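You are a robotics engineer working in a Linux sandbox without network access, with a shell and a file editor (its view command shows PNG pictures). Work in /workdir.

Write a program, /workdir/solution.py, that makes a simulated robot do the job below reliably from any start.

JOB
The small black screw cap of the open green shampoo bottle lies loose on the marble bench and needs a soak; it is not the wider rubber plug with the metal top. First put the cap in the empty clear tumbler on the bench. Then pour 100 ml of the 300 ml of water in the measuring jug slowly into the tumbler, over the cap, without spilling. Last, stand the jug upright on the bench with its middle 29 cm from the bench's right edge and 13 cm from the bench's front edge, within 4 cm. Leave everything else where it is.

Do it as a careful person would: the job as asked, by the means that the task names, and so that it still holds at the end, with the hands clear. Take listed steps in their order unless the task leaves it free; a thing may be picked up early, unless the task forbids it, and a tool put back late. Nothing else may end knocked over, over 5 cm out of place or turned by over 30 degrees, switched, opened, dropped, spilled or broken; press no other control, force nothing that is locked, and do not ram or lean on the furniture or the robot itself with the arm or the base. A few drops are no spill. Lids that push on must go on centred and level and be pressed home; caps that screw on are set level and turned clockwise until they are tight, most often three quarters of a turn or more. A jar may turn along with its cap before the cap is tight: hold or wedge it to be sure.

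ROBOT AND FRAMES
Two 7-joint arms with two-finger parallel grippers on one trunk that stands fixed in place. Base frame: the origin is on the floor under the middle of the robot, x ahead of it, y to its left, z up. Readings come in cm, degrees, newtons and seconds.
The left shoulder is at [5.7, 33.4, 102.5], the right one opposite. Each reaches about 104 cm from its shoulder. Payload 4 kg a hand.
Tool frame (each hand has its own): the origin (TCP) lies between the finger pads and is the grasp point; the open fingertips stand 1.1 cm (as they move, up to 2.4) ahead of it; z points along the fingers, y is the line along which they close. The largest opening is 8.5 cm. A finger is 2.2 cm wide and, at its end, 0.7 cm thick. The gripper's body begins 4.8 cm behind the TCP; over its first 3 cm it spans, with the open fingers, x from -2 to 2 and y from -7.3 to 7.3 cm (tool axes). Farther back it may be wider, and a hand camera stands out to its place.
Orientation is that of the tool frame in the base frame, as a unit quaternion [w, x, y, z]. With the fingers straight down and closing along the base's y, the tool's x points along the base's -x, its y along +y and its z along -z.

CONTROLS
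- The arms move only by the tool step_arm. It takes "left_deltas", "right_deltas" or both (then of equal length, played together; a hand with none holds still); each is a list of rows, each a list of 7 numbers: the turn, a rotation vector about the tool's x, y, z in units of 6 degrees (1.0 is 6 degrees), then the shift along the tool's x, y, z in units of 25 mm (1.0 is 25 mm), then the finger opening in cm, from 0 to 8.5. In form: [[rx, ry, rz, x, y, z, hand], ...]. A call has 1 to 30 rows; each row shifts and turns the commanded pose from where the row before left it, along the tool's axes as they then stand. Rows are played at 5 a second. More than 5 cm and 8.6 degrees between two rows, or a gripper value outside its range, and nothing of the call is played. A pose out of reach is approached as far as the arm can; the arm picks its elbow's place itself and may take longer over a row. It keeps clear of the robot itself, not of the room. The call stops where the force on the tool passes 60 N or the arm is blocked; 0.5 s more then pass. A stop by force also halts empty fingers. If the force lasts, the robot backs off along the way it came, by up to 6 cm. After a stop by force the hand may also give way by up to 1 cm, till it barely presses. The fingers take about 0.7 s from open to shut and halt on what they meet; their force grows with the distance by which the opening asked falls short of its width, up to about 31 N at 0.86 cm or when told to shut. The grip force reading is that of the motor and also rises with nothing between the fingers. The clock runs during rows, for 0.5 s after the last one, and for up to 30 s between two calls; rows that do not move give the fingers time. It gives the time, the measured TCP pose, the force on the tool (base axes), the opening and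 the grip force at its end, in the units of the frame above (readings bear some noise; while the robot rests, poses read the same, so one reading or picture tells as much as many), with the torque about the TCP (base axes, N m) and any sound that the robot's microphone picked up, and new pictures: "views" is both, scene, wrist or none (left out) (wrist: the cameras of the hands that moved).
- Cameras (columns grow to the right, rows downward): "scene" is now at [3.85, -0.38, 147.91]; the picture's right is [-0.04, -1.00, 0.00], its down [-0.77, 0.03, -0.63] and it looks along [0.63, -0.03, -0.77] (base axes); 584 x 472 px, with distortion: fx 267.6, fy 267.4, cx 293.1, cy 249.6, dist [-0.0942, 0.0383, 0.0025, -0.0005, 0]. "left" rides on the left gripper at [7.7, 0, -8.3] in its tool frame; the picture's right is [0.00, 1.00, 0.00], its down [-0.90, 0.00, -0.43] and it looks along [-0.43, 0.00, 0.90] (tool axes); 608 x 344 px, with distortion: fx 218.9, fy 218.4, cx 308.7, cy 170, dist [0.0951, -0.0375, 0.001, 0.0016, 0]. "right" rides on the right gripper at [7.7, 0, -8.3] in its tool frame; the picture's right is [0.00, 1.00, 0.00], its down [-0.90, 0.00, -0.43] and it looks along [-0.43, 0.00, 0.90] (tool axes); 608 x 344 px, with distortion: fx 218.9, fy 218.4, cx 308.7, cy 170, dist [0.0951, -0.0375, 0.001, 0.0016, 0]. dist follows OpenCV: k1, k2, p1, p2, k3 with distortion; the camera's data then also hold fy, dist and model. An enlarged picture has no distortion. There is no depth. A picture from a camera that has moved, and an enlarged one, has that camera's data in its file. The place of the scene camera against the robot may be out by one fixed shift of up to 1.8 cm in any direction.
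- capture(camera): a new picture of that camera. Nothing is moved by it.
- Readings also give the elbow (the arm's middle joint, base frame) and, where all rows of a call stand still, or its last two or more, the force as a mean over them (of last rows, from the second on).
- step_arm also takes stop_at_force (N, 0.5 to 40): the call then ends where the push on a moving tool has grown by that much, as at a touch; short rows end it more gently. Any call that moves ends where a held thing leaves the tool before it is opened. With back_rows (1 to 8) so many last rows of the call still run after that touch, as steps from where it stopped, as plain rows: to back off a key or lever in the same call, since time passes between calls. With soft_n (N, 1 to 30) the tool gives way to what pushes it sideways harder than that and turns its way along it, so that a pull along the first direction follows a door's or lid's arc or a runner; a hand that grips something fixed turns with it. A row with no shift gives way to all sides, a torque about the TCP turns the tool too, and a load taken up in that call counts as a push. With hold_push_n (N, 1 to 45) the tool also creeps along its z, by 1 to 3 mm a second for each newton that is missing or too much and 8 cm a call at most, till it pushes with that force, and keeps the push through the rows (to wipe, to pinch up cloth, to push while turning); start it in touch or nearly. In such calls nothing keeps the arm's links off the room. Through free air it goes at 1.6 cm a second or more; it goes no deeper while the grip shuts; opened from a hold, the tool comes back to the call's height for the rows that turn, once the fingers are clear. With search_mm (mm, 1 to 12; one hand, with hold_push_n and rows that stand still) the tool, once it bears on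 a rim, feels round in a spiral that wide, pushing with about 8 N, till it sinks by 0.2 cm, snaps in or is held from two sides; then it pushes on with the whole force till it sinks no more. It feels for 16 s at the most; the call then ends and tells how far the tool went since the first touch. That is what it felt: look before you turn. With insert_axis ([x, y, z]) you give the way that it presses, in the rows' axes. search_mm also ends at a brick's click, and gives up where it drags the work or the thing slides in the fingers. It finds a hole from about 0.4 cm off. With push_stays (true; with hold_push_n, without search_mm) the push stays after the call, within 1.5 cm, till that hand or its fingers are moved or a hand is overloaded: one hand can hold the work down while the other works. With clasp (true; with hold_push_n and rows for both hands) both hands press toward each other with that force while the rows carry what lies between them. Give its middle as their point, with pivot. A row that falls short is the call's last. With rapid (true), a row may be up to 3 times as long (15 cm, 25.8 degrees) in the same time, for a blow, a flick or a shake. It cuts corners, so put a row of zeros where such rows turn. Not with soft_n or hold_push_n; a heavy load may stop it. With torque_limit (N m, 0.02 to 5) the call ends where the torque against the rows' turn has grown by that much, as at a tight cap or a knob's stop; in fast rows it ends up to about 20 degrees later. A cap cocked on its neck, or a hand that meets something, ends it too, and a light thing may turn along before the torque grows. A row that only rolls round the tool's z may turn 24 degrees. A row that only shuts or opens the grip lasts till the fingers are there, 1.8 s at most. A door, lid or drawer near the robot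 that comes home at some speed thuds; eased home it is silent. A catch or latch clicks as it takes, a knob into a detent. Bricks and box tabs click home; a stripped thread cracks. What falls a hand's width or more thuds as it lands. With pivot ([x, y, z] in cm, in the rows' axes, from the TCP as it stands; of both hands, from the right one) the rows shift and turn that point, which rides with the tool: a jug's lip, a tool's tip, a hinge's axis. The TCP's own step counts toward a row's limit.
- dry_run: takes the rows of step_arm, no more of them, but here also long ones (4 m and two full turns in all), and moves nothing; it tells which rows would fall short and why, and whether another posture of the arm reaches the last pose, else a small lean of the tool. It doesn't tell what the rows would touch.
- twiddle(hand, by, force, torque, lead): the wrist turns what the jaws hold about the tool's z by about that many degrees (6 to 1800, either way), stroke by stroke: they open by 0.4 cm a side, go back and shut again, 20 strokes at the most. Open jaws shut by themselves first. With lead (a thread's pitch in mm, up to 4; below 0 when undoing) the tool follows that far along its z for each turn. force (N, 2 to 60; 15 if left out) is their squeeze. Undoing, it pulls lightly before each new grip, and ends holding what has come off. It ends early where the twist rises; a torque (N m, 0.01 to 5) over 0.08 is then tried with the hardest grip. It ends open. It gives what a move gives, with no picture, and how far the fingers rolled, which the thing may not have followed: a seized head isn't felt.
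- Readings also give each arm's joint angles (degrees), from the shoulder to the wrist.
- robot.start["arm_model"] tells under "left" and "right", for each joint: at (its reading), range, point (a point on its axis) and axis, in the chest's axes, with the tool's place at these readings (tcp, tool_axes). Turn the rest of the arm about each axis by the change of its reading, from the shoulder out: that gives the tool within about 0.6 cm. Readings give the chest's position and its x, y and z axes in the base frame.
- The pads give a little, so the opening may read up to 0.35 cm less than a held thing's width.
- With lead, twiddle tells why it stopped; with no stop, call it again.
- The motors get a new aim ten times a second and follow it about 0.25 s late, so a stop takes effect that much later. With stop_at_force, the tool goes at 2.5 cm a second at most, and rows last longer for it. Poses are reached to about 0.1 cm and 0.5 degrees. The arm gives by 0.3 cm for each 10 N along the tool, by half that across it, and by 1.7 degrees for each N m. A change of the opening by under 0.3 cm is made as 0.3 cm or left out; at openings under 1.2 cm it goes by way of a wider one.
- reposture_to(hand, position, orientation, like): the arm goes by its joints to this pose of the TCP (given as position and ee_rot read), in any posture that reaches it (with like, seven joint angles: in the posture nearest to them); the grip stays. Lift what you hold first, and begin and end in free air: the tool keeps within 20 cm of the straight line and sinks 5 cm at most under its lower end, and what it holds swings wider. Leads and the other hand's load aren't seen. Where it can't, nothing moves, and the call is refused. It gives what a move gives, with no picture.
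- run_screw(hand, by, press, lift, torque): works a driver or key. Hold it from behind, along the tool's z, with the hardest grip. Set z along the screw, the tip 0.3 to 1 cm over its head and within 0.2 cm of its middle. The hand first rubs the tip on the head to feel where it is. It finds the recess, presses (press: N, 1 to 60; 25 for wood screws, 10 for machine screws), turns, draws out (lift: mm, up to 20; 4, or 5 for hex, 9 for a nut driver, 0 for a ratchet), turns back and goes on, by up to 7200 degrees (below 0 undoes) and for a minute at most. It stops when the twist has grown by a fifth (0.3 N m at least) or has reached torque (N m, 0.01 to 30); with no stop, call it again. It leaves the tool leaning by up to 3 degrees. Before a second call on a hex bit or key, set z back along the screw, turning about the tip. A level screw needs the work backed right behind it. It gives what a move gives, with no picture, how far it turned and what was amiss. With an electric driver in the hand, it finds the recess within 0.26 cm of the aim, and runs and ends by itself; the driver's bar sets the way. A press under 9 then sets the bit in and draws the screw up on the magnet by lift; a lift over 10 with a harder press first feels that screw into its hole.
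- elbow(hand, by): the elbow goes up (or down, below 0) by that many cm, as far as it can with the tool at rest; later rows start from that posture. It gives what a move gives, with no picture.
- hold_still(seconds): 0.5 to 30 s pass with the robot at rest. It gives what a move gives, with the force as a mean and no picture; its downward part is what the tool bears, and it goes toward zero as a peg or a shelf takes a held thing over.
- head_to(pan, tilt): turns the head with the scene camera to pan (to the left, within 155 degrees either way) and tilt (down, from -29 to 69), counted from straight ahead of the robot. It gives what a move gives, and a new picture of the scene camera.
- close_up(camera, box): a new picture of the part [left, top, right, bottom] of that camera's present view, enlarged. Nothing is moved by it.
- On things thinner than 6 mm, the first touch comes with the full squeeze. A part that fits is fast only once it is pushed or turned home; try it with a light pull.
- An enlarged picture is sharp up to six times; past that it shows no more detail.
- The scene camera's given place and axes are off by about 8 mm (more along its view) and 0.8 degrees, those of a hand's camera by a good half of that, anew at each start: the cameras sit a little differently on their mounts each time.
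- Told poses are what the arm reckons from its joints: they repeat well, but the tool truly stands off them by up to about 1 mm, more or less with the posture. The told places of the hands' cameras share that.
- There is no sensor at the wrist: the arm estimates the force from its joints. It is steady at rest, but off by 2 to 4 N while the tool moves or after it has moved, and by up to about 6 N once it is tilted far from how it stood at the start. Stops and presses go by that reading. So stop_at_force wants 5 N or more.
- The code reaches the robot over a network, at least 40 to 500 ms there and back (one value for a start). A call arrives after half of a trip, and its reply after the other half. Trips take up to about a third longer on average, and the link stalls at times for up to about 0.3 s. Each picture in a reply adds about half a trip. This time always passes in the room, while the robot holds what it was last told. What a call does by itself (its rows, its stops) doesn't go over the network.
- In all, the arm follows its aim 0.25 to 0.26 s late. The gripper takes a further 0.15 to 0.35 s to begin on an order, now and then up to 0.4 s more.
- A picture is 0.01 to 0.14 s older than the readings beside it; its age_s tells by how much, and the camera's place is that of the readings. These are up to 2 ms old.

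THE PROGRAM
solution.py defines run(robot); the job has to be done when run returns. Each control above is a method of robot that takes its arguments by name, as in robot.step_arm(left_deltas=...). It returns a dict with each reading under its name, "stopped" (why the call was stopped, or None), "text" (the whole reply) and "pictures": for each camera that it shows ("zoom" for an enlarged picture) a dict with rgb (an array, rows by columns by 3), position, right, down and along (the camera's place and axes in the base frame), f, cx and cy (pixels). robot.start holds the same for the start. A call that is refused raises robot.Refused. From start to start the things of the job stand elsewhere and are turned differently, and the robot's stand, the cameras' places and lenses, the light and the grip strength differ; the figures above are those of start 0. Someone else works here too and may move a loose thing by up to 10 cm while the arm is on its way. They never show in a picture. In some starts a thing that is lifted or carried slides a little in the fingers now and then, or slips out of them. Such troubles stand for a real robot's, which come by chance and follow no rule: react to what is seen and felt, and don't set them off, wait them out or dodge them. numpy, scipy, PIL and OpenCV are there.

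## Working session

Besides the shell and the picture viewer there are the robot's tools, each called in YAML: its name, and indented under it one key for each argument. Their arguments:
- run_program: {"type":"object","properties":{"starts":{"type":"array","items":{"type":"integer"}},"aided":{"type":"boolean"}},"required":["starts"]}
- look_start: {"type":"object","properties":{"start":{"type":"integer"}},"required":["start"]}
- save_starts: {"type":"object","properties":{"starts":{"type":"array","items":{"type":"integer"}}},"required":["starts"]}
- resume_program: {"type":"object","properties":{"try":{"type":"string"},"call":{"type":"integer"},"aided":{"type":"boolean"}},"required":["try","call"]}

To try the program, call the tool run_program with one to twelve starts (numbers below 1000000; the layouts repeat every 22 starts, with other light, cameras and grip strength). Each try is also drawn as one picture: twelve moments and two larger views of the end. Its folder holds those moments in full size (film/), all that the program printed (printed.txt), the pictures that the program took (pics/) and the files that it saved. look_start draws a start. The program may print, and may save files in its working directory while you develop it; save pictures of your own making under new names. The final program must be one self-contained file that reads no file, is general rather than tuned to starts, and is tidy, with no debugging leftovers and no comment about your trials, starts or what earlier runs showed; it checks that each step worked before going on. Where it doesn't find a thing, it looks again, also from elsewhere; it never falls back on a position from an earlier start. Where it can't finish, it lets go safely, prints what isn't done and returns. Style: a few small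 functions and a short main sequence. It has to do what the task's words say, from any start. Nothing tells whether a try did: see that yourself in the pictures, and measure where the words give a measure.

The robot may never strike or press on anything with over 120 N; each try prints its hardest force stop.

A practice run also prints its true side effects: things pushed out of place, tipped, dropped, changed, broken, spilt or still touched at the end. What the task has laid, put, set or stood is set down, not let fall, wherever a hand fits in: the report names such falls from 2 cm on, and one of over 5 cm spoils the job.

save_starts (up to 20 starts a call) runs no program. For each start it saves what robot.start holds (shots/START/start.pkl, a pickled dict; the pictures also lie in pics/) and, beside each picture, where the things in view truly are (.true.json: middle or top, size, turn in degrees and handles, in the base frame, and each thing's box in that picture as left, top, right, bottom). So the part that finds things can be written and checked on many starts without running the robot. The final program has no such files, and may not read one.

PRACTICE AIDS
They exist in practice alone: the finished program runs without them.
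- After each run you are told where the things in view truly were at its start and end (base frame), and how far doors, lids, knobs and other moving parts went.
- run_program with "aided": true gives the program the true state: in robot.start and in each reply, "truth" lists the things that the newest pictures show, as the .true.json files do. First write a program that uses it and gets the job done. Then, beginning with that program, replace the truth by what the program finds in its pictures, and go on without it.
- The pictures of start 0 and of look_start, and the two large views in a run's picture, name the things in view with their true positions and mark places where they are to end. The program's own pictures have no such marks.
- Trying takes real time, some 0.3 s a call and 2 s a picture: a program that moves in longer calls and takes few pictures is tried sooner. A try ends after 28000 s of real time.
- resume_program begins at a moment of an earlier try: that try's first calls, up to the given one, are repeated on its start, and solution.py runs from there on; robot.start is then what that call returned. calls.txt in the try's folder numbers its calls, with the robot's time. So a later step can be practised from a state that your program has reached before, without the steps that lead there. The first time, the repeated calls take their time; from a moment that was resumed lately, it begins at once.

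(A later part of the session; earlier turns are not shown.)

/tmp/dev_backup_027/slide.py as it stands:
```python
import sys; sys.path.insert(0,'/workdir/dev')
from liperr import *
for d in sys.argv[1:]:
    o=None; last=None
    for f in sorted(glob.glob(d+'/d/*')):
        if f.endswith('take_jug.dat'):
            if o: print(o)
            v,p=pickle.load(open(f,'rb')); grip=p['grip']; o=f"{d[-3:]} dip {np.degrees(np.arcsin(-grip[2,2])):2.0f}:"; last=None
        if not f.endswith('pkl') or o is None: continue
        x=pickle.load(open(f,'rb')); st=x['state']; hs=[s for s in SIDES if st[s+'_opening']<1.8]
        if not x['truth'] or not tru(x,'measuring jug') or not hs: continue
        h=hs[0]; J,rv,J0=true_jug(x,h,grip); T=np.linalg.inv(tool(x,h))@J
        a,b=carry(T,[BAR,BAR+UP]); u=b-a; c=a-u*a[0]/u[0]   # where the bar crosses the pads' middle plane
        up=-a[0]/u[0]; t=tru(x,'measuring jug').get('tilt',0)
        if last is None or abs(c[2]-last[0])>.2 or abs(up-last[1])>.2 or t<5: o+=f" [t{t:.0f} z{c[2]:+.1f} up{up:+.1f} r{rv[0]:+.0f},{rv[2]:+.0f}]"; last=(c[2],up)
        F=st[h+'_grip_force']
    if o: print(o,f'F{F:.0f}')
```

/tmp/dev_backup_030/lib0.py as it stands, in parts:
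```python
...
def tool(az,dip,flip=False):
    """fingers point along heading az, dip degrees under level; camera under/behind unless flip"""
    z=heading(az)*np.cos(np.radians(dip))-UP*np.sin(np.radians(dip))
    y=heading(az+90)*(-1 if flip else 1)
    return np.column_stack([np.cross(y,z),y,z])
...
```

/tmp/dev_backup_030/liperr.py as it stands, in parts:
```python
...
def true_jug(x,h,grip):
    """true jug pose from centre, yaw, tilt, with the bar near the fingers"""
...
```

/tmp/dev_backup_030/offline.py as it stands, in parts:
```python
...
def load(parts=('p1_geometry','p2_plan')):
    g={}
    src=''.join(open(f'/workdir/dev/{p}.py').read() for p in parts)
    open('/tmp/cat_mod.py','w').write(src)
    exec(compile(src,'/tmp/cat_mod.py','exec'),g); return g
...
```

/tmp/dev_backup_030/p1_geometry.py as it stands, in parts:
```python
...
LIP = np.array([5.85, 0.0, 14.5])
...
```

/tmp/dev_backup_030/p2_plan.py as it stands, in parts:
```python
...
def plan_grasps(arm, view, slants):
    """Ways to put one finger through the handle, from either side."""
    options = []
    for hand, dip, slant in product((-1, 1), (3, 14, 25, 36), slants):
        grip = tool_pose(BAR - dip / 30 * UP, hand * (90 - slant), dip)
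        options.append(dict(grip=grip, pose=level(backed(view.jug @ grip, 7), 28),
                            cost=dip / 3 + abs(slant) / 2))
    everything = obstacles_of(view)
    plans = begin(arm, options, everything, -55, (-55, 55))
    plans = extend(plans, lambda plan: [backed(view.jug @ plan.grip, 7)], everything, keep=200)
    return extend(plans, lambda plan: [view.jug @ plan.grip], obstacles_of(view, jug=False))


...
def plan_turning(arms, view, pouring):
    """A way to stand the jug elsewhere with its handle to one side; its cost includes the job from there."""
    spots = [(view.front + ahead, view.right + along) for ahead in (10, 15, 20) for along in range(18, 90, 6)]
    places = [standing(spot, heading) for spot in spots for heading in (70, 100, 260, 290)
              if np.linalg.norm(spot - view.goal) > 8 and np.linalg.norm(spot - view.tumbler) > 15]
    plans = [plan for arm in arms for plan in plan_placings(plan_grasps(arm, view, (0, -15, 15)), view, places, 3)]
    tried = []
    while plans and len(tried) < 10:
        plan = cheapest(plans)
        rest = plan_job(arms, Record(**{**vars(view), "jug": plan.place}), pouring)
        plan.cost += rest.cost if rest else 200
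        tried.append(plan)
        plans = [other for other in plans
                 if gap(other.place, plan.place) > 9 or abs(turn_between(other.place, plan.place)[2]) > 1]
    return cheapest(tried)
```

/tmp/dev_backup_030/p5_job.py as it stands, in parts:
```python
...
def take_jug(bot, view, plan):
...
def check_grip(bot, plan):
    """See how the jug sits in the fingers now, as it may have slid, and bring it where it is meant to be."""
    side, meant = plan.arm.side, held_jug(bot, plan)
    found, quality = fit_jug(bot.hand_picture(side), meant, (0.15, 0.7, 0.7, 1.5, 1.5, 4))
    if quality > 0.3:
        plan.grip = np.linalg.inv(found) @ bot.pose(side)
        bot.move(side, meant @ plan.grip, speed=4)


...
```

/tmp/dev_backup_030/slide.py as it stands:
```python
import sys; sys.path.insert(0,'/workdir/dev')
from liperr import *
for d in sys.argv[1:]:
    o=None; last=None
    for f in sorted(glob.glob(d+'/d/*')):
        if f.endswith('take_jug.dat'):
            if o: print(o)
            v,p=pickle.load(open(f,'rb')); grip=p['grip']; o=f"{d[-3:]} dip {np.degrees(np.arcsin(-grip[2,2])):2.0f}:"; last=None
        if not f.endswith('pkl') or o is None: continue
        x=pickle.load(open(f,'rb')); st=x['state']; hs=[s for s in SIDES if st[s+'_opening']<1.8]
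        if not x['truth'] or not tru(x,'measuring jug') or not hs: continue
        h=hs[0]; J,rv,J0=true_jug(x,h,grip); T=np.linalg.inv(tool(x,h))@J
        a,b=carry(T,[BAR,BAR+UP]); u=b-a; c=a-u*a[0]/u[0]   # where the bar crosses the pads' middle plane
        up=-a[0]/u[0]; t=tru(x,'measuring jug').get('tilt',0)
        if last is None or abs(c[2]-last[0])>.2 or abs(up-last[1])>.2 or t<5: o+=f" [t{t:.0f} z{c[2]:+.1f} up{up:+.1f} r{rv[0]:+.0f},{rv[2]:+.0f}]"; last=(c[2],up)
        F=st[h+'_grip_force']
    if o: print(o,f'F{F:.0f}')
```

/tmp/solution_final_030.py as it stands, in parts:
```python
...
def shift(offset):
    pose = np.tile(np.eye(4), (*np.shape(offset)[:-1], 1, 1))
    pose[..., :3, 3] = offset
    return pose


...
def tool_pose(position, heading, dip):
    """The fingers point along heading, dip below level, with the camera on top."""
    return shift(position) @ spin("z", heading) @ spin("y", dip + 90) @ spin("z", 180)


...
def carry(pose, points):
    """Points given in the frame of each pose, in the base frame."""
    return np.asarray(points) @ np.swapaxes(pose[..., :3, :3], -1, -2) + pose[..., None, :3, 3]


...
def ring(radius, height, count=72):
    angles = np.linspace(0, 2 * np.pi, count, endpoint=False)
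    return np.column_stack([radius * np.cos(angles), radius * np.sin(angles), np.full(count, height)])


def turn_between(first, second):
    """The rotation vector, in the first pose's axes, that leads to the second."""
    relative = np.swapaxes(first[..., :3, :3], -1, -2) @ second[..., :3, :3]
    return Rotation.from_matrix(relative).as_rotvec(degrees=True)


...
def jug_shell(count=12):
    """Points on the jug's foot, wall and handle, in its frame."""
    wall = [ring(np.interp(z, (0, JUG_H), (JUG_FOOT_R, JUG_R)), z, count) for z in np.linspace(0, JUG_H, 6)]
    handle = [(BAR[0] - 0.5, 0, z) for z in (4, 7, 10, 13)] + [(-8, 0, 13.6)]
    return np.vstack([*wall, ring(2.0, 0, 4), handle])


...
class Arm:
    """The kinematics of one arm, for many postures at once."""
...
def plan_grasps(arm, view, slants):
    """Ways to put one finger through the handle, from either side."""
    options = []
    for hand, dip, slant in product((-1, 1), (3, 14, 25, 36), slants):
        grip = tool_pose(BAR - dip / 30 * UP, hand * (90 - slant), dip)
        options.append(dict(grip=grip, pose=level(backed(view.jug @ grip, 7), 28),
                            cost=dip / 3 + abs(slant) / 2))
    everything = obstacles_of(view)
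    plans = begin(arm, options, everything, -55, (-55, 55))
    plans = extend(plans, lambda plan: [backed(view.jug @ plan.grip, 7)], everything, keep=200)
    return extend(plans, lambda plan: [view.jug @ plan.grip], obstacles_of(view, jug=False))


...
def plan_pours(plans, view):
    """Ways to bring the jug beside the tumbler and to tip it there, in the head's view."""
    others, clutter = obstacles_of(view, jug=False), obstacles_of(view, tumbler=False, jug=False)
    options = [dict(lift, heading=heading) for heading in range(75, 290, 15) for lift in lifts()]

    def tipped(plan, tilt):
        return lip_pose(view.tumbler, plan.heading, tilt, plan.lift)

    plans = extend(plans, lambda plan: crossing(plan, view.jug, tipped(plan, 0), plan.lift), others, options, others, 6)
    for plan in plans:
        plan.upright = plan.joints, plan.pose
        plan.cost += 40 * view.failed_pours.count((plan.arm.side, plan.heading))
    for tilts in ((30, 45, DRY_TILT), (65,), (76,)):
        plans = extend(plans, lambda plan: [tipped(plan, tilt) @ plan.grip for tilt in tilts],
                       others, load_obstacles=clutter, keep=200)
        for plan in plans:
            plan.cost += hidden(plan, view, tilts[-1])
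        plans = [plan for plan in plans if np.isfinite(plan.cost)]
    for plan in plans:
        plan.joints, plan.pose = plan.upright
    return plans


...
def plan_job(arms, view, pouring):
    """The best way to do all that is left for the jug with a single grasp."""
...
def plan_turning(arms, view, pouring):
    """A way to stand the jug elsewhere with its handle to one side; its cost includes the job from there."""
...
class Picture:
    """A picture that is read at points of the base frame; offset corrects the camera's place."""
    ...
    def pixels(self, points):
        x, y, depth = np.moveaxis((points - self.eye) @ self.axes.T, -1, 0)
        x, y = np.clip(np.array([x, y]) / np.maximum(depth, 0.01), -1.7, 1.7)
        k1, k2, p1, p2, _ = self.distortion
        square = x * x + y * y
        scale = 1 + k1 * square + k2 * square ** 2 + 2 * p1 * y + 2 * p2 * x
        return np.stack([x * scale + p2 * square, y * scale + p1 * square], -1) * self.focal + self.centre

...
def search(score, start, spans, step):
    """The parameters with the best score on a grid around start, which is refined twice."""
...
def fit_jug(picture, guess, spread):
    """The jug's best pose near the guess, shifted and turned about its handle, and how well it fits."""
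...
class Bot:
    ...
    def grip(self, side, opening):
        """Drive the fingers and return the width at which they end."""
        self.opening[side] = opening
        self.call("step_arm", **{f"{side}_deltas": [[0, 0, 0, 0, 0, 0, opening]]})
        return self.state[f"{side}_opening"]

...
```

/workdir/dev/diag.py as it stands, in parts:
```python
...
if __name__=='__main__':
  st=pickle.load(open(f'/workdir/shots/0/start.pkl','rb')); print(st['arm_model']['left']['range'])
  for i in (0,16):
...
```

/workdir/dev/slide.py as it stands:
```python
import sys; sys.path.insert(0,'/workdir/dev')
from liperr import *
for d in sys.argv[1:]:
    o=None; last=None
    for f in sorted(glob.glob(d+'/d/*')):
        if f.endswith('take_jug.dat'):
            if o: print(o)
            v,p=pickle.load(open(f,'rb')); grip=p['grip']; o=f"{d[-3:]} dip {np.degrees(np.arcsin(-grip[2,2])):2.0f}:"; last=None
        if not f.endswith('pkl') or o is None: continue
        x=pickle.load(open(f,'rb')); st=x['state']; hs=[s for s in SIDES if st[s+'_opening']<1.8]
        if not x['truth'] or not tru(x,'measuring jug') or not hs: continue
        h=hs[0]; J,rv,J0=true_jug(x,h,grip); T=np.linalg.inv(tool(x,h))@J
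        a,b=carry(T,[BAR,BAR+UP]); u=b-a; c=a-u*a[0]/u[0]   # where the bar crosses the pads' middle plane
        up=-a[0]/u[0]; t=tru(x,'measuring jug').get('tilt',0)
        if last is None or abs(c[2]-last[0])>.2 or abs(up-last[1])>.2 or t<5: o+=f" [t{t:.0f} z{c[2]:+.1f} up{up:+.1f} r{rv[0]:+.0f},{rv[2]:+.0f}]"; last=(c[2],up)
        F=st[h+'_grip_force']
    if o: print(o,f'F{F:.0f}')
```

```bash
cd /workdir; cat > /tmp/refit.py <<'EOF'
import sys,json,cv2,pickle,numpy as np
sys.path.insert(0,'/workdir'); import importlib.util
sp=importlib.util.spec_from_file_location('S','/tmp/solution_final_030.py');S=importlib.util.module_from_spec(sp);sp.loader.exec_module(S)
np.set_printoptions(precision=2,suppress=True)
# mount from a logged picture of the same start
d=pickle.load(open(sorted(__import__('glob').glob('runs/031_start311/d/*_left.pkl'))[-1],'rb'))
T=S.shift(d['state']['left_position']);T[:3,:3]=S.Rotation.from_quat(np.roll(d['state']['left_ee_rot'],-1)).as_matrix()
def cam(j):
    C=S.shift(j['position']);C[:3,:3]=S.Rotation.from_matrix(np.array([j['right'],j['down'],j['along']]).T).as_matrix();return C
M=np.linalg.inv(T)@cam(d['pic']);off=d['hand']['left'][0];print('offset',off)
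out=[]
for n in ('058','065','113'):
    j=json.load(open(f'runs/030_start311/pics/{n}_left.json'));j['rgb']=cv2.imread(f'runs/030_start311/pics/{n}_left.png')[...,::-1].copy()
    T=cam(j)@np.linalg.inv(M);p=S.Picture(j,T[:3,:3]@off)
    print(n,'tool',T[:3,3],'dip',np.degrees(np.arcsin(-T[2,2])).round(1),'y-axis tilt',np.degrees(np.arcsin(T[2,1])).round(1))
    g=S.tool_pose(S.BAR-1.2*S.UP,90,36)
    guess=T@np.linalg.inv(g)
    im=cv2.resize(j['rgb'][...,::-1],None,fx=1.2,fy=1.2)
    for spread,col in (((0.15,0.7,0.7,1.5,1.5,4),(0,0,255)),((0.15,1.5,1.5,5,5,6),(0,200,0))):
        f,q=S.fit_jug(p,guess,spread);e=np.linalg.inv(guess)@f
        print('   q',round(q,2),'bar',S.carry(e,[S.BAR])[0]-S.BAR,'rot',S.turn_between(guess,f),'tilt',np.degrees(np.arccos(f[2,2])).round(1),'lowest',S.carry(f,S.jug_shell())[:,2].min().round(1))
        for pts in (S.ring(S.JUG_R,S.JUG_H,60),S.HANDLE,S.ring(S.JUG_FOOT_R,0,40)):
            for x,y in p.pixels(S.carry(f,pts))*1.2: cv2.circle(im,(int(x),int(y)),1,col,-1)
    out.append(im)
cv2.imwrite('/tmp/m.png',np.vstack([np.hstack(out[:2]),np.hstack([out[2],out[2]*0])]))
EOF
OMP_NUM_THREADS=1 python3 /tmp/refit.py; grep -E "check_grip|take_jug|set_down|fit_jug" runs/031_start311/log.txt | cut -c1-200; python3 dev/slide.py runs/031_start311
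```

```text
offset [0.02 0.08 0.8 ]
058 tool [ 76.91  32.73 101.28] dip 35.7 y-axis tilt 0.1
   q 0.37 bar [-0.05 -0.22  0.36] rot [ 1.41 -1.07  3.69] tilt 2.1 lowest 92.5
   q 0.48 bar [-0.04  1.29 -1.67] rot [-3.48  5.63  5.98] tilt 6.4 lowest 89.0
065 tool [77.16 -1.81 92.79] dip 38.0 y-axis tilt -1.0
   q 0.35 bar [ 0.06  1.03 -1.09] rot [-2.59  2.01  9.11] tilt 5.5 lowest 81.4
   q 0.47 bar [ 0.03  1.22 -1.72] rot [-4.09  3.29  6.3 ] tilt 7.5 lowest 80.5
113 tool [87.22 15.16 92.34] dip 36.1 y-axis tilt -0.1
   q 0.4 bar [-0.   -0.18 -0.48] rot [0.93 0.12 3.55] tilt 0.8 lowest 82.6
   q 0.48 bar [ 0.05  2.   -0.52] rot [ 3.26  1.63 -6.95] tilt 3.6 lowest 82.0
[  68.4   154] 31 > take_jug (cost=71.95 drop=12 side=left gdip=36.00 place=[80.24 23.52 80.  ]@-70)
[ 115.1   195] 39 fit_jug () -> ([ 73.64 -11.15  79.82]@-110, 0.47)
[ 123.3   202] 41 > set_down ([80.42 23.28 80.  ]@-70, 12)
[ 131.3   216] 44 fit_jug () -> ([80.69 23.74 90.75]@-71, 0.43)
[ 134.9   221] 45 check_grip bar [ 0.16  0.56 -0.81] yaw -0.5
[ 154.8   267] 55 > take_jug (cost=23.48 lift=3 heading=240 drop=12 side=left gdip=3.00 place=[ 77.64 -20.52  80.  ]@-120)
[ 181.8   297] 63 fit_jug () -> ([80.56 23.28 79.79]@-71, 0.81)
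[ 194.3   315] 67 fit_jug () -> ([75.99 19.66 82.84]@-119, 0.54)
[ 197.4   319] 68 check_grip bar [-0.15 -0.29 -0.18] yaw 0.9
[ 202.7   337] 71 fit_jug () -> ([77.36 21.39 88.97]@-117, 0.54)
[ 206.3   352] 72 check_grip bar [ 0.02 -0.3  -0.45] yaw 2.8
[ 233.2   565] 97 > set_down ([ 78.23 -20.42  80.  ]@-120, 12)
[ 241.5   584] 100 fit_jug () -> ([ 77.96 -20.3   92.47]@-122, 0.55)
[ 244.2   589] 101 check_grip bar [ 0.01 -0.23 -0.13] yaw 1.0
311 dip 36: [t1 z+0.5 up-0.9 r+1,-2]
311 dip  3: [t1 z-0.4 up-0.1 r-0,+1] [t1 z-0.4 up-0.0 r-0,+1] [t1 z-0.5 up-0.2 r-0,+1] F28
```

View /tmp/m.png

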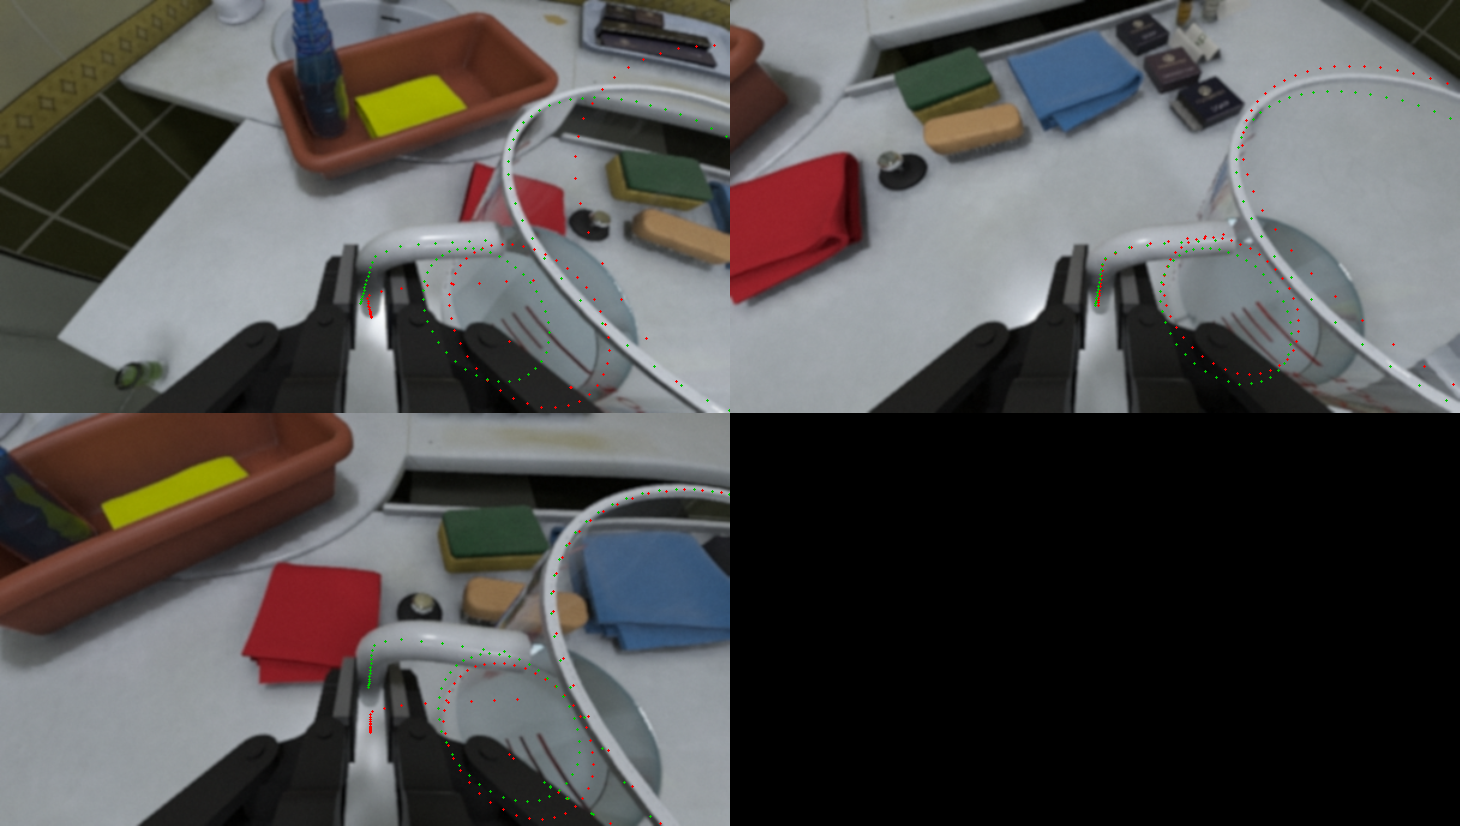

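```bash
cd /workdir; cat dev/slide.py | head -40; python3 - <<'EOF'
import glob,pickle,numpy as np,sys
sys.path.insert(0,'.')
for f in sorted(glob.glob('runs/0*/d/*take_jug.dat')):
    if int(f[5:8])<21: continue
    try: a=pickle.load(open(f,'rb'))
    except Exception as e: print(f,e); continue
    g=a[1]['grip']; dip=np.degrees(np.arcsin(-g[2,2])); h=np.degrees(np.arctan2(g[1,2],g[0,2]))
    if dip>5 or abs(abs(h)-90)>1: print(f[5:17],f[20:23],'dip %.0f heading %.0f cost %.0f'%(dip,h,a[1]['cost']),'pour' if 'heading' in a[1] else 'turn', end=' | ')
EOF
```

```text
import sys; sys.path.insert(0,'/workdir/dev')
from liperr import *
for d in sys.argv[1:]:
    o=None; last=None
    for f in sorted(glob.glob(d+'/d/*')):
        if f.endswith('take_jug.dat'):
            if o: print(o)
            v,p=pickle.load(open(f,'rb')); grip=p['grip']; o=f"{d[-3:]} dip {np.degrees(np.arcsin(-grip[2,2])):2.0f}:"; last=None
        if not f.endswith('pkl') or o is None: continue
        x=pickle.load(open(f,'rb')); st=x['state']; hs=[s for s in SIDES if st[s+'_opening']<1.8]
        if not x['truth'] or not tru(x,'measuring jug') or not hs: continue
        h=hs[0]; J,rv,J0=true_jug(x,h,grip); T=np.linalg.inv(tool(x,h))@J
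        a,b=carry(T,[BAR,BAR+UP]); u=b-a; c=a-u*a[0]/u[0]   # where the bar crosses the pads' middle plane
        up=-a[0]/u[0]; t=tru(x,'measuring jug').get('tilt',0)
        if last is None or abs(c[2]-last[0])>.2 or abs(up-last[1])>.2 or t<5: o+=f" [t{t:.0f} z{c[2]:+.1f} up{up:+.1f} r{rv[0]:+.0f},{rv[2]:+.0f}]"; last=(c[2],up)
        F=st[h+'_grip_force']
    if o: print(o,f'F{F:.0f}')
021_start154 026 dip 36 heading 90 cost 69 turn | 021_start154 046 dip 14 heading 90 cost 40 pour | 021_start157 026 dip 36 heading 90 cost 67 turn | 021_start166 026 dip 14 heading -90 cost 32 turn | 021_start167 026 dip 14 heading 90 cost 35 pour | 021_start169 026 dip 25 heading -90 cost 54 pour | 021_start170 026 dip 36 heading 90 cost 66 pour | 021_start173 046 dip 25 heading -90 cost 40 pour | 022_start177 050 dip 14 heading -90 cost 35 pour | 022_start184 052 dip 14 heading 75 cost 76 turn | 022_start191 040 dip 25 heading -90 cost 53 pour | 023_start201 052 dip 36 heading 90 cost 68 turn | 023_start208 053 dip 36 heading -90 cost 37 pour | 023_start211 053 dip 14 heading 90 cost 35 pour | 026_start217 062 dip 25 heading -90 cost 38 pour | 026_start217 121 dip 36 heading -90 cost 47 pour | 026_start236 048 dip 36 heading 90 cost 55 pour | 028_start220 031 dip 36 heading 90 cost 71 turn | 028_start223 031 dip 36 heading 90 cost 72 turn | 028_start236 031 dip 36 heading 90 cost 66 pour | 028_start239 055 dip 25 heading -90 cost 39 pour | 029_start236 030 dip 36 heading 90 cost 68 pour | 029_start258 031 dip 36 heading 90 cost 74 pour | 031_start311 031 dip 36 heading 90 cost 72 turn | 
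```

```bash
cd /workdir; cat > /tmp/slant.py <<'EOF'
import glob,pickle,numpy as np,sys,re,time
sys.path.insert(0,'/workdir')
src=open('/tmp/solution_final_030.py').read()
start=pickle.load(open('shots/0/start.pkl','rb'))
mods={}
for k in (0,0.25,0.4):
    m=type(sys)('m'); exec(src.replace('hand * (90 - slant)',f'hand * (90 - slant - dip * {k})'),m.__dict__); mods[k]=m
seen=set()
for f in sorted(glob.glob('runs/0*/d/*take_jug.dat'),reverse=True):
    if int(f[5:8])<21: continue
    n=int(re.search(r'start(\d+)',f)[1])%22
    v,p=pickle.load(open(f,'rb')); dip=np.degrees(np.arcsin(-p['grip'][2,2]))
    if dip<10 or n in seen: continue
    seen.add(n); start=pickle.load(open(f'shots/{n}/start.pkl','rb')); o=f'layout {n:2d}'
    for k,m in mods.items():
        arms=[m.Arm(start,s) for s in m.SIDES]; view=m.Record(**{**v,'failed_pours':[]})
        plan=m.plan_job(arms,view,True); kind='job '
        if plan is None or plan.cost>55:
            t=m.plan_turning(arms,view,True)
            if t and (plan is None or t.cost+10<plan.cost): plan,kind=t,'turn'
        o+=f' | k={k} '+('none' if plan is None else f'{kind} {plan.arm.side[0]} cost {plan.cost:.0f} dip {np.degrees(np.arcsin(-plan.grip[2,2])):.0f} h {np.degrees(np.arctan2(plan.grip[1,2],plan.grip[0,2])):.0f}')
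    print(o,flush=True)
EOF
OMP_NUM_THREADS=1 timeout 560 python3 /tmp/slant.py
```

```text
layout  3 | k=0 turn l cost 72 dip 36 h 90 | k=0.25 turn l cost 75 dip 36 h 96 | k=0.4 turn l cost 76 dip 25 h 95
layout 16 | k=0 job  r cost 74 dip 36 h 90 | k=0.25 job  r cost 65 dip 36 h 81 | k=0.4 job  l cost 65 dip 36 h 76
layout 19 | k=0 job  l cost 39 dip 25 h -90 | k=0.25 job  l cost 35 dip 25 h -84 | k=0.4 job  l cost 32 dip 25 h -80
layout  0 | k=0 turn r cost 71 dip 36 h 90 | k=0.25 turn r cost 71 dip 25 h 69 | k=0.4 turn r cost 64 dip 25 h 65
layout 13 | k=0 job  l cost 35 dip 14 h 90 | k=0.25 job  l cost 38 dip 14 h 86 | k=0.4 job  l cost 38 dip 25 h 80
layout 10 | k=0 job  l cost 38 dip 36 h -90 | k=0.25 job  l cost 52 dip 36 h -81 | k=0.4 turn r cost 46 dip 3 h -89
layout 15 | k=0 job  l cost 52 dip 25 h -90 | k=0.25 job  l cost 49 dip 25 h -84 | k=0.4 turn l cost 43 dip 3 h -89
layout  8 | k=0 turn l cost 75 dip 14 h -90 | k=0.25 turn r cost 43 dip 25 h -69 | k=0.4 job  r cost 67 dip 36 h -76
layout  1 | k=0 job  r cost 34 dip 14 h -90 | k=0.25 job  r cost 36 dip 14 h -86 | k=0.4 job  r cost 34 dip 25 h -80
layout 12 | k=0 turn l cost 32 dip 14 h -90 | k=0.25 job  r cost 55 dip 36 h -81 | k=0.4 turn l cost 30 dip 3 h -89
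```

```bash
cd /workdir; cat dev/liperr.py; cat /tmp/t33.py; ls -d runs/02[1-9]* runs/031* | wc -l
```

```text
import sys; sys.path.insert(0,'/workdir/dev')
from vt import *
from scipy.optimize import least_squares
def true_jug(x,h,grip):
    """true jug pose from centre, yaw, tilt, with the bar near the fingers"""
    j=tru(x,'measuring jug'); J0=tool(x,h)@np.linalg.inv(grip)
    def mk(p): 
        J=J0.copy(); J[:3,:3]=J0[:3,:3]@Rotation.from_rotvec(p,degrees=True).as_matrix(); J[:3,3]=j['centre']-J[:3,:3]@[-2.45,0,7.27]; return J
    def res(p):
        J=mk(p); b=np.linalg.inv(J0)@np.r_[carry(J,[BAR])[0],1]-np.r_[BAR,1]; t=np.degrees(np.arccos(min(1,J[2,2])))
        return [((bearing(J[:2,0])-j['yaw'])%360-180)*max(.2,np.cos(np.radians(t)))/.3,(t-j.get('tilt',0))/.5,p[0]/2.5,p[1]/2.5,b[0]/.2,b[1]/.6]
    s=least_squares(res,[0.1,0.1,0.1]); return mk(s.x),s.x,J0
if __name__=='__main__':
  for d in sys.argv[1:]:
    for f in sorted(glob.glob(d+'/d/*')):
        if f.endswith('take_jug.dat'): v,p=pickle.load(open(f,'rb')); grip=p['grip']; head=p.get('heading')
        if not f.endswith('pkl'): continue
        x=pickle.load(open(f,'rb')); st=x['state']
        if not x['truth'] or not tru(x,'measuring jug') or not tru(x,'tumbler'): continue
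        if tru(x,'measuring jug').get('tilt',0)<66: continue
        h=[s for s in SIDES if st[s+'_opening']<1.8][0]
        J,rv,J0=true_jug(x,h,grip); T=np.linalg.inv(standing(tru(x,'tumbler')['centre'],head))
        rim=carry(T@J,ring(5.85,14.5,360)); low=rim[np.argmin(rim[:,2])]; lip=carry(T@J,[LIP])[0]
        o=f"{d[-3:]} {h} hd {head} tilt {tru(x,'measuring jug')['tilt']} lip(ahead,left,up) {lip} lowest {low} rot {rv} bar {(np.linalg.inv(J0)@np.r_[carry(J,[BAR])[0],1])[:3]-BAR}"
    print(o)
import sys; sys.path.insert(0,'/workdir/dev')
from vt import *
import copy
globals().update(load(('p1_geometry','p2_plan','p3_robot','p4_vision','p5_job')))
V=pickle.load(open('/tmp/V.pkl','rb')); rng=np.random.default_rng(int(sys.argv[2])); what=sys.argv[1]; keep=[]
def free(v):
    C=cKDTree(v.clutter[v.clutter[:,2]<81][:,:2]); js=carry(v.jug,jug_shell(24))[:,:2]
    ok=np.linalg.norm(v.cap-v.tumbler)>6.5 and np.linalg.norm(js-v.tumbler,axis=1).min()>5.5 and np.linalg.norm(js-v.cap,axis=1).min()>3
    if what=='tumbler': return ok and C.query(v.tumbler)[0]>5 and v.tumbler[0]>v.front+4.5 and v.tumbler[1]<v.right+107
    if what=='jug': return ok and C.query(js)[0].min()>1 and v.jug[0,3]>v.front+6
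    return ok and C.query(v.cap)[0]>2.7 and v.cap[0]>v.front+2
for n in sorted(V):
    while True:
        v=copy.deepcopy(V[n]); v.failed_pours=[]; a=rng.uniform(0,6.283); m=rng.uniform(7,10)*np.array([np.cos(a),np.sin(a)])
        {'tumbler':v.tumbler,'cap':v.cap,'jug':v.jug[:2,3]}[what][:]+=m
        if free(v): break
    st=pickle.load(open(f'/workdir/shots/{n%22}/start.pkl','rb')); arms=[Arm(st,s) for s in SIDES]; t=time.time()
    c=cheapest([p for a in arms for p in plan_cap(a,v)])
    o=f'{n} front {v.front:.0f} cap {v.cap.round()} tum {v.tumbler.round()} jug {v.jug[:2,3].round()}@{bearing(v.jug[:2,0]):.0f} goal {v.goal.round()}| cap {c and round(c.cost)}'; bad=c is None
    if what!='cap':
        p=plan_job(arms,v,True); o+=f' job {p and round(p.cost)}'
        if p is None:
            q=plan_turning(arms,v,True); o+=f' turning {q and round(q.cost)}'; bad|=q is None or q.cost>200
    if bad: pickle.dump((n,v),open(f'/tmp/bad_{what}_{sys.argv[2]}_{n}.pkl','wb'))
    print(o,f'{time.time()-t:.0f}s','BAD'*bool(bad),flush=True)
55
```

```bash
cd /workdir; cat > /tmp/fitcmp.py <<'EOF'
import sys; sys.path.insert(0,'/workdir/dev')
from liperr import *
globals().update(load(('p1_geometry','p2_plan','p3_robot','p4_vision','p5_job')))
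SP=[(0.15,0.7,0.7,1.5,1.5,4),(0.15,1.2,1.2,1.5,1.5,4),(0.15,1.5,1.5,2.5,2.5,5),(0.15,1.5,1.5,4,4,6)]
R=[]
for d in sorted(glob.glob('runs/02[1-9]*')+glob.glob('runs/031*')):
    grip=None;n=0
    for f in sorted(glob.glob(d+'/d/*')):
        if f.endswith('take_jug.dat'): v,p=pickle.load(open(f,'rb')); grip=p['grip'];n=0
        if grip is None or not(f.endswith('left.pkl') or f.endswith('right.pkl')): continue
        x=pickle.load(open(f,'rb')); st=x['state']; h=f.split('_')[-1][:-4]
        if not x['truth'] or not tru(x,'measuring jug') or not 0.6<st[h+'_opening']<1.8: continue
        n+=1
        if n>1: continue
        J,rv,J0=true_jug(x,h,grip); T=tool(x,h); pic=Picture(x['pic'],T[:3,:3]@x['hand'][h][0])
        row=[np.degrees(np.arcsin(-grip[2,2])),np.linalg.norm(carry(J0,[LIP])-carry(J,[LIP]))]
        for sp in SP:
            F,q=fit_jug(pic,J0,sp); row+=[np.linalg.norm(carry(F,[LIP])-carry(J,[LIP])),np.linalg.norm(F[:3,3]-J[:3,3]),q]
        R.append(row); print(f[5:24],np.round(row,2),flush=True)
R=np.array(R); np.save('/tmp/fitcmp.npy',R); print(np.sqrt((R**2).mean(0)).round(2)); print(R.max(0).round(2))
EOF
OMP_NUM_THREADS=1 timeout 575 python3 /tmp/fitcmp.py > /tmp/fitcmp.out; awk '$3+0>10 || $2 ~ /^\[(1|2|3)[0-9]/' /tmp/fitcmp.out | head -30; tail -2 /tmp/fitcmp.out; wc -l /tmp/fitcmp.out
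```

```text
021_start154/d/036_ [36.    0.43  0.4   0.34  0.43  0.47  0.51  0.44  0.08  0.76  0.46  0.08  0.77  0.46]
021_start154/d/057_ [14.    0.14  0.33  0.78  0.5   0.33  0.77  0.5   0.34  0.78  0.51  0.34  0.78  0.52]
021_start157/d/037_ [36.    0.62  0.64  1.66  0.44  0.65  1.68  0.44  0.31  0.73  0.48  0.31  0.74  0.48]
021_start166/d/036_ [14.    0.73  0.56  0.54  0.48  0.55  0.61  0.48  0.47  1.    0.5   0.46  1.03  0.5 ]
021_start167/d/037_ [14.    0.33  0.47  0.37  0.57  0.44  0.33  0.57  0.47  0.36  0.57  0.63  1.15  0.56]
021_start169/d/036_ [25.    0.09  0.33  0.29  0.48  0.15  0.15  0.49  0.4   0.4   0.5   0.37  0.42  0.5 ]
021_start170/d/036_ [36.    0.29  1.6   0.48  0.41  1.38  0.87  0.42  1.38  1.43  0.45  1.34  1.4   0.45]
021_start173/d/056_ [25.    0.31  0.5   0.34  0.5   0.5   0.34  0.5   0.52  0.49  0.51  0.51  0.49  0.51]
022_start177/d/062_ [14.    0.15  1.    0.88  0.52  0.85  0.99  0.53  0.86  1.03  0.53  0.86  1.03  0.53]
022_start184/d/065_ [14.    0.72  1.35  0.55  0.62  1.36  0.55  0.62  1.3   0.73  0.64  1.3   0.73  0.64]
022_start191/d/052_ [25.    0.11  0.69  0.2   0.52  0.74  0.35  0.53  0.75  0.35  0.53  0.66  0.35  0.54]
023_start201/d/064_ [36.    0.22  1.    0.74  0.47  1.    0.76  0.48  0.98  0.93  0.49  1.99  2.02  0.49]
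023_start208/d/065_ [36.    0.39  1.19  0.38  0.41  0.59  0.47  0.44  0.65  0.89  0.47  1.71  1.34  0.43]
023_start211/d/066_ [14.    0.21  0.17  0.45  0.52  0.17  0.45  0.52  0.17  0.45  0.52  0.17  0.45  0.52]
026_start217/d/074_ [25.    0.43  1.06  0.67  0.52  1.    0.67  0.53  1.06  0.66  0.54  1.05  0.66  0.55]
026_start217/d/133_ [36.    0.28  1.31  0.13  0.47  0.92  0.65  0.5   1.05  0.95  0.51  1.34  1.5   0.52]
026_start236/d/060_ [36.    0.96  1.04  1.28  0.43  1.04  1.27  0.43  0.83  0.54  0.44  1.04  1.27  0.44]
028_start220/d/043_ [36.    0.29  0.24  0.23  0.47  0.24  0.23  0.47  0.73  1.07  0.49  0.72  1.07  0.49]
028_start223/d/044_ [36.    0.25  0.99  0.74  0.45  0.91  0.66  0.46  1.01  0.76  0.46  1.02  0.77  0.47]
028_start236/d/043_ [36.    0.42  1.41  0.66  0.42  0.64  0.93  0.43  0.64  0.94  0.43  1.38  0.68  0.44]
028_start239/d/067_ [25.    0.75  0.45  0.47  0.53  0.46  0.49  0.53  0.54  0.47  0.53  0.59  0.38  0.53]
029_start236/d/042_ [36.    0.18  0.4   0.23  0.41  0.43  0.73  0.43  0.66  0.71  0.43  0.64  0.49  0.43]
029_start258/d/043_ [36.    0.13  0.11  0.5   0.48  0.11  0.5   0.49  0.11  0.5   0.49  0.12  0.5   0.49]
031_start311/d/044_ [36.    0.59  1.14  0.79  0.43  1.68  1.26  0.44  1.48  1.54  0.46  1.51  1.59  0.47]
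[18.47  0.58  0.68  0.6   0.53  0.65  0.66  0.53  0.62  0.69  0.54  0.73  0.81  0.54]
[36.    2.26  1.83  1.66  0.63  1.83  1.77  0.64  1.48  1.54  0.64  1.99  2.02  0.64]
65 /tmp/fitcmp.out
```

```bash
cd /workdir; sed -i 's/((0.15,0.7,0.7,1.5,1.5,4),(0,0,255)),((0.15,1.5,1.5,5,5,6),(0,200,0))/((0.15,1.3,1.3,2,2,5),(0,0,255)),((0.15,1.5,1.5,2.5,2.5,5),(0,200,0))/' /tmp/refit.py; OMP_NUM_THREADS=1 python3 /tmp/refit.py
python3 - <<'EOF'
def sub(path, old, new, n=1):
    s=open(path).read(); assert s.count(old)==n, (path, old, s.count(old)); open(path,'w').write(s.replace(old,new))
sub('dev/p2_plan.py', '''    """Ways to put one finger through the handle, from either side."""''', '''    """Ways to put one finger through the handle; a steep hand goes in lower and leans away from the wall."""''')
sub('dev/p2_plan.py', 'hand * (90 - slant), dip)', 'hand * (90 - slant - dip / 4), dip)')
sub('dev/p2_plan.py', '(0, -15, 15)', '(0, -8, 15)')
sub('dev/p5_job.py', '(0.15, 0.7, 0.7, 1.5, 1.5, 4)', '(0.15, 1.5, 1.5, 2.5, 2.5, 5)')
EOF
./build.sh; (OMP_NUM_THREADS=1 timeout 540 python3 /tmp/t33.py jug 5 > /tmp/t33.out; cut -c1-150 /tmp/t33.out | awk -F'|' '{print $2}' | tr '\n' ';'; grep -c BAD /tmp/t33.out; wc -l /tmp/t33.out)
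```

```text
offset [0.02 0.08 0.8 ]
058 tool [ 76.91  32.73 101.28] dip 35.7 y-axis tilt 0.1
   q 0.46 bar [-0.12  1.24 -1.47] rot [-4.45  0.94  3.09] tilt 4.2 lowest 90.1
   q 0.45 bar [ 0.06  1.46 -1.72] rot [-4.24  2.64  1.91] tilt 4.7 lowest 89.6
065 tool [77.16 -1.81 92.79] dip 38.0 y-axis tilt -1.0
   q 0.45 bar [ 0.04  1.39 -1.57] rot [-0.99  1.98  4.24] tilt 4.3 lowest 81.1
   q 0.45 bar [ 0.03  1.39 -1.56] rot [-0.99  1.95  4.19] tilt 4.2 lowest 81.1
113 tool [87.22 15.16 92.34] dip 36.1 y-axis tilt -0.1
   q 0.49 bar [ 0.09  1.51 -0.05] rot [-0.24  1.09 -4.37] tilt 1.3 lowest 82.8
   q 0.49 bar [ 0.1   1.53 -0.06] rot [-0.22  1.24 -4.52] tilt 1.4 lowest 82.7
1150 ../solution.py
 cap 8 job 30 3s ; cap 5 job 15 3s ; cap 5 job 22 3s ; cap 19 job 15 3s ; cap 8 job 56 2s ; cap 19 job None turning 42 17s ; cap 10 job 24 3s ; cap 12 job 31 2s ; cap 5 job 49 3s ; cap 6 job 29 2s ; cap 10 job 28 2s ; cap 8 job None turning 47 20s ; cap 14 job None turning 78 18s ; cap 10 job 22 3s ; cap 18 job 48 3s ; cap 7 job None turning 46 22s ; cap 5 job 19 5s ; cap 11 job 21 4s ; cap 5 job None turning 56 14s ; cap 7 job 39 2s ;0
20 /tmp/t33.out
```

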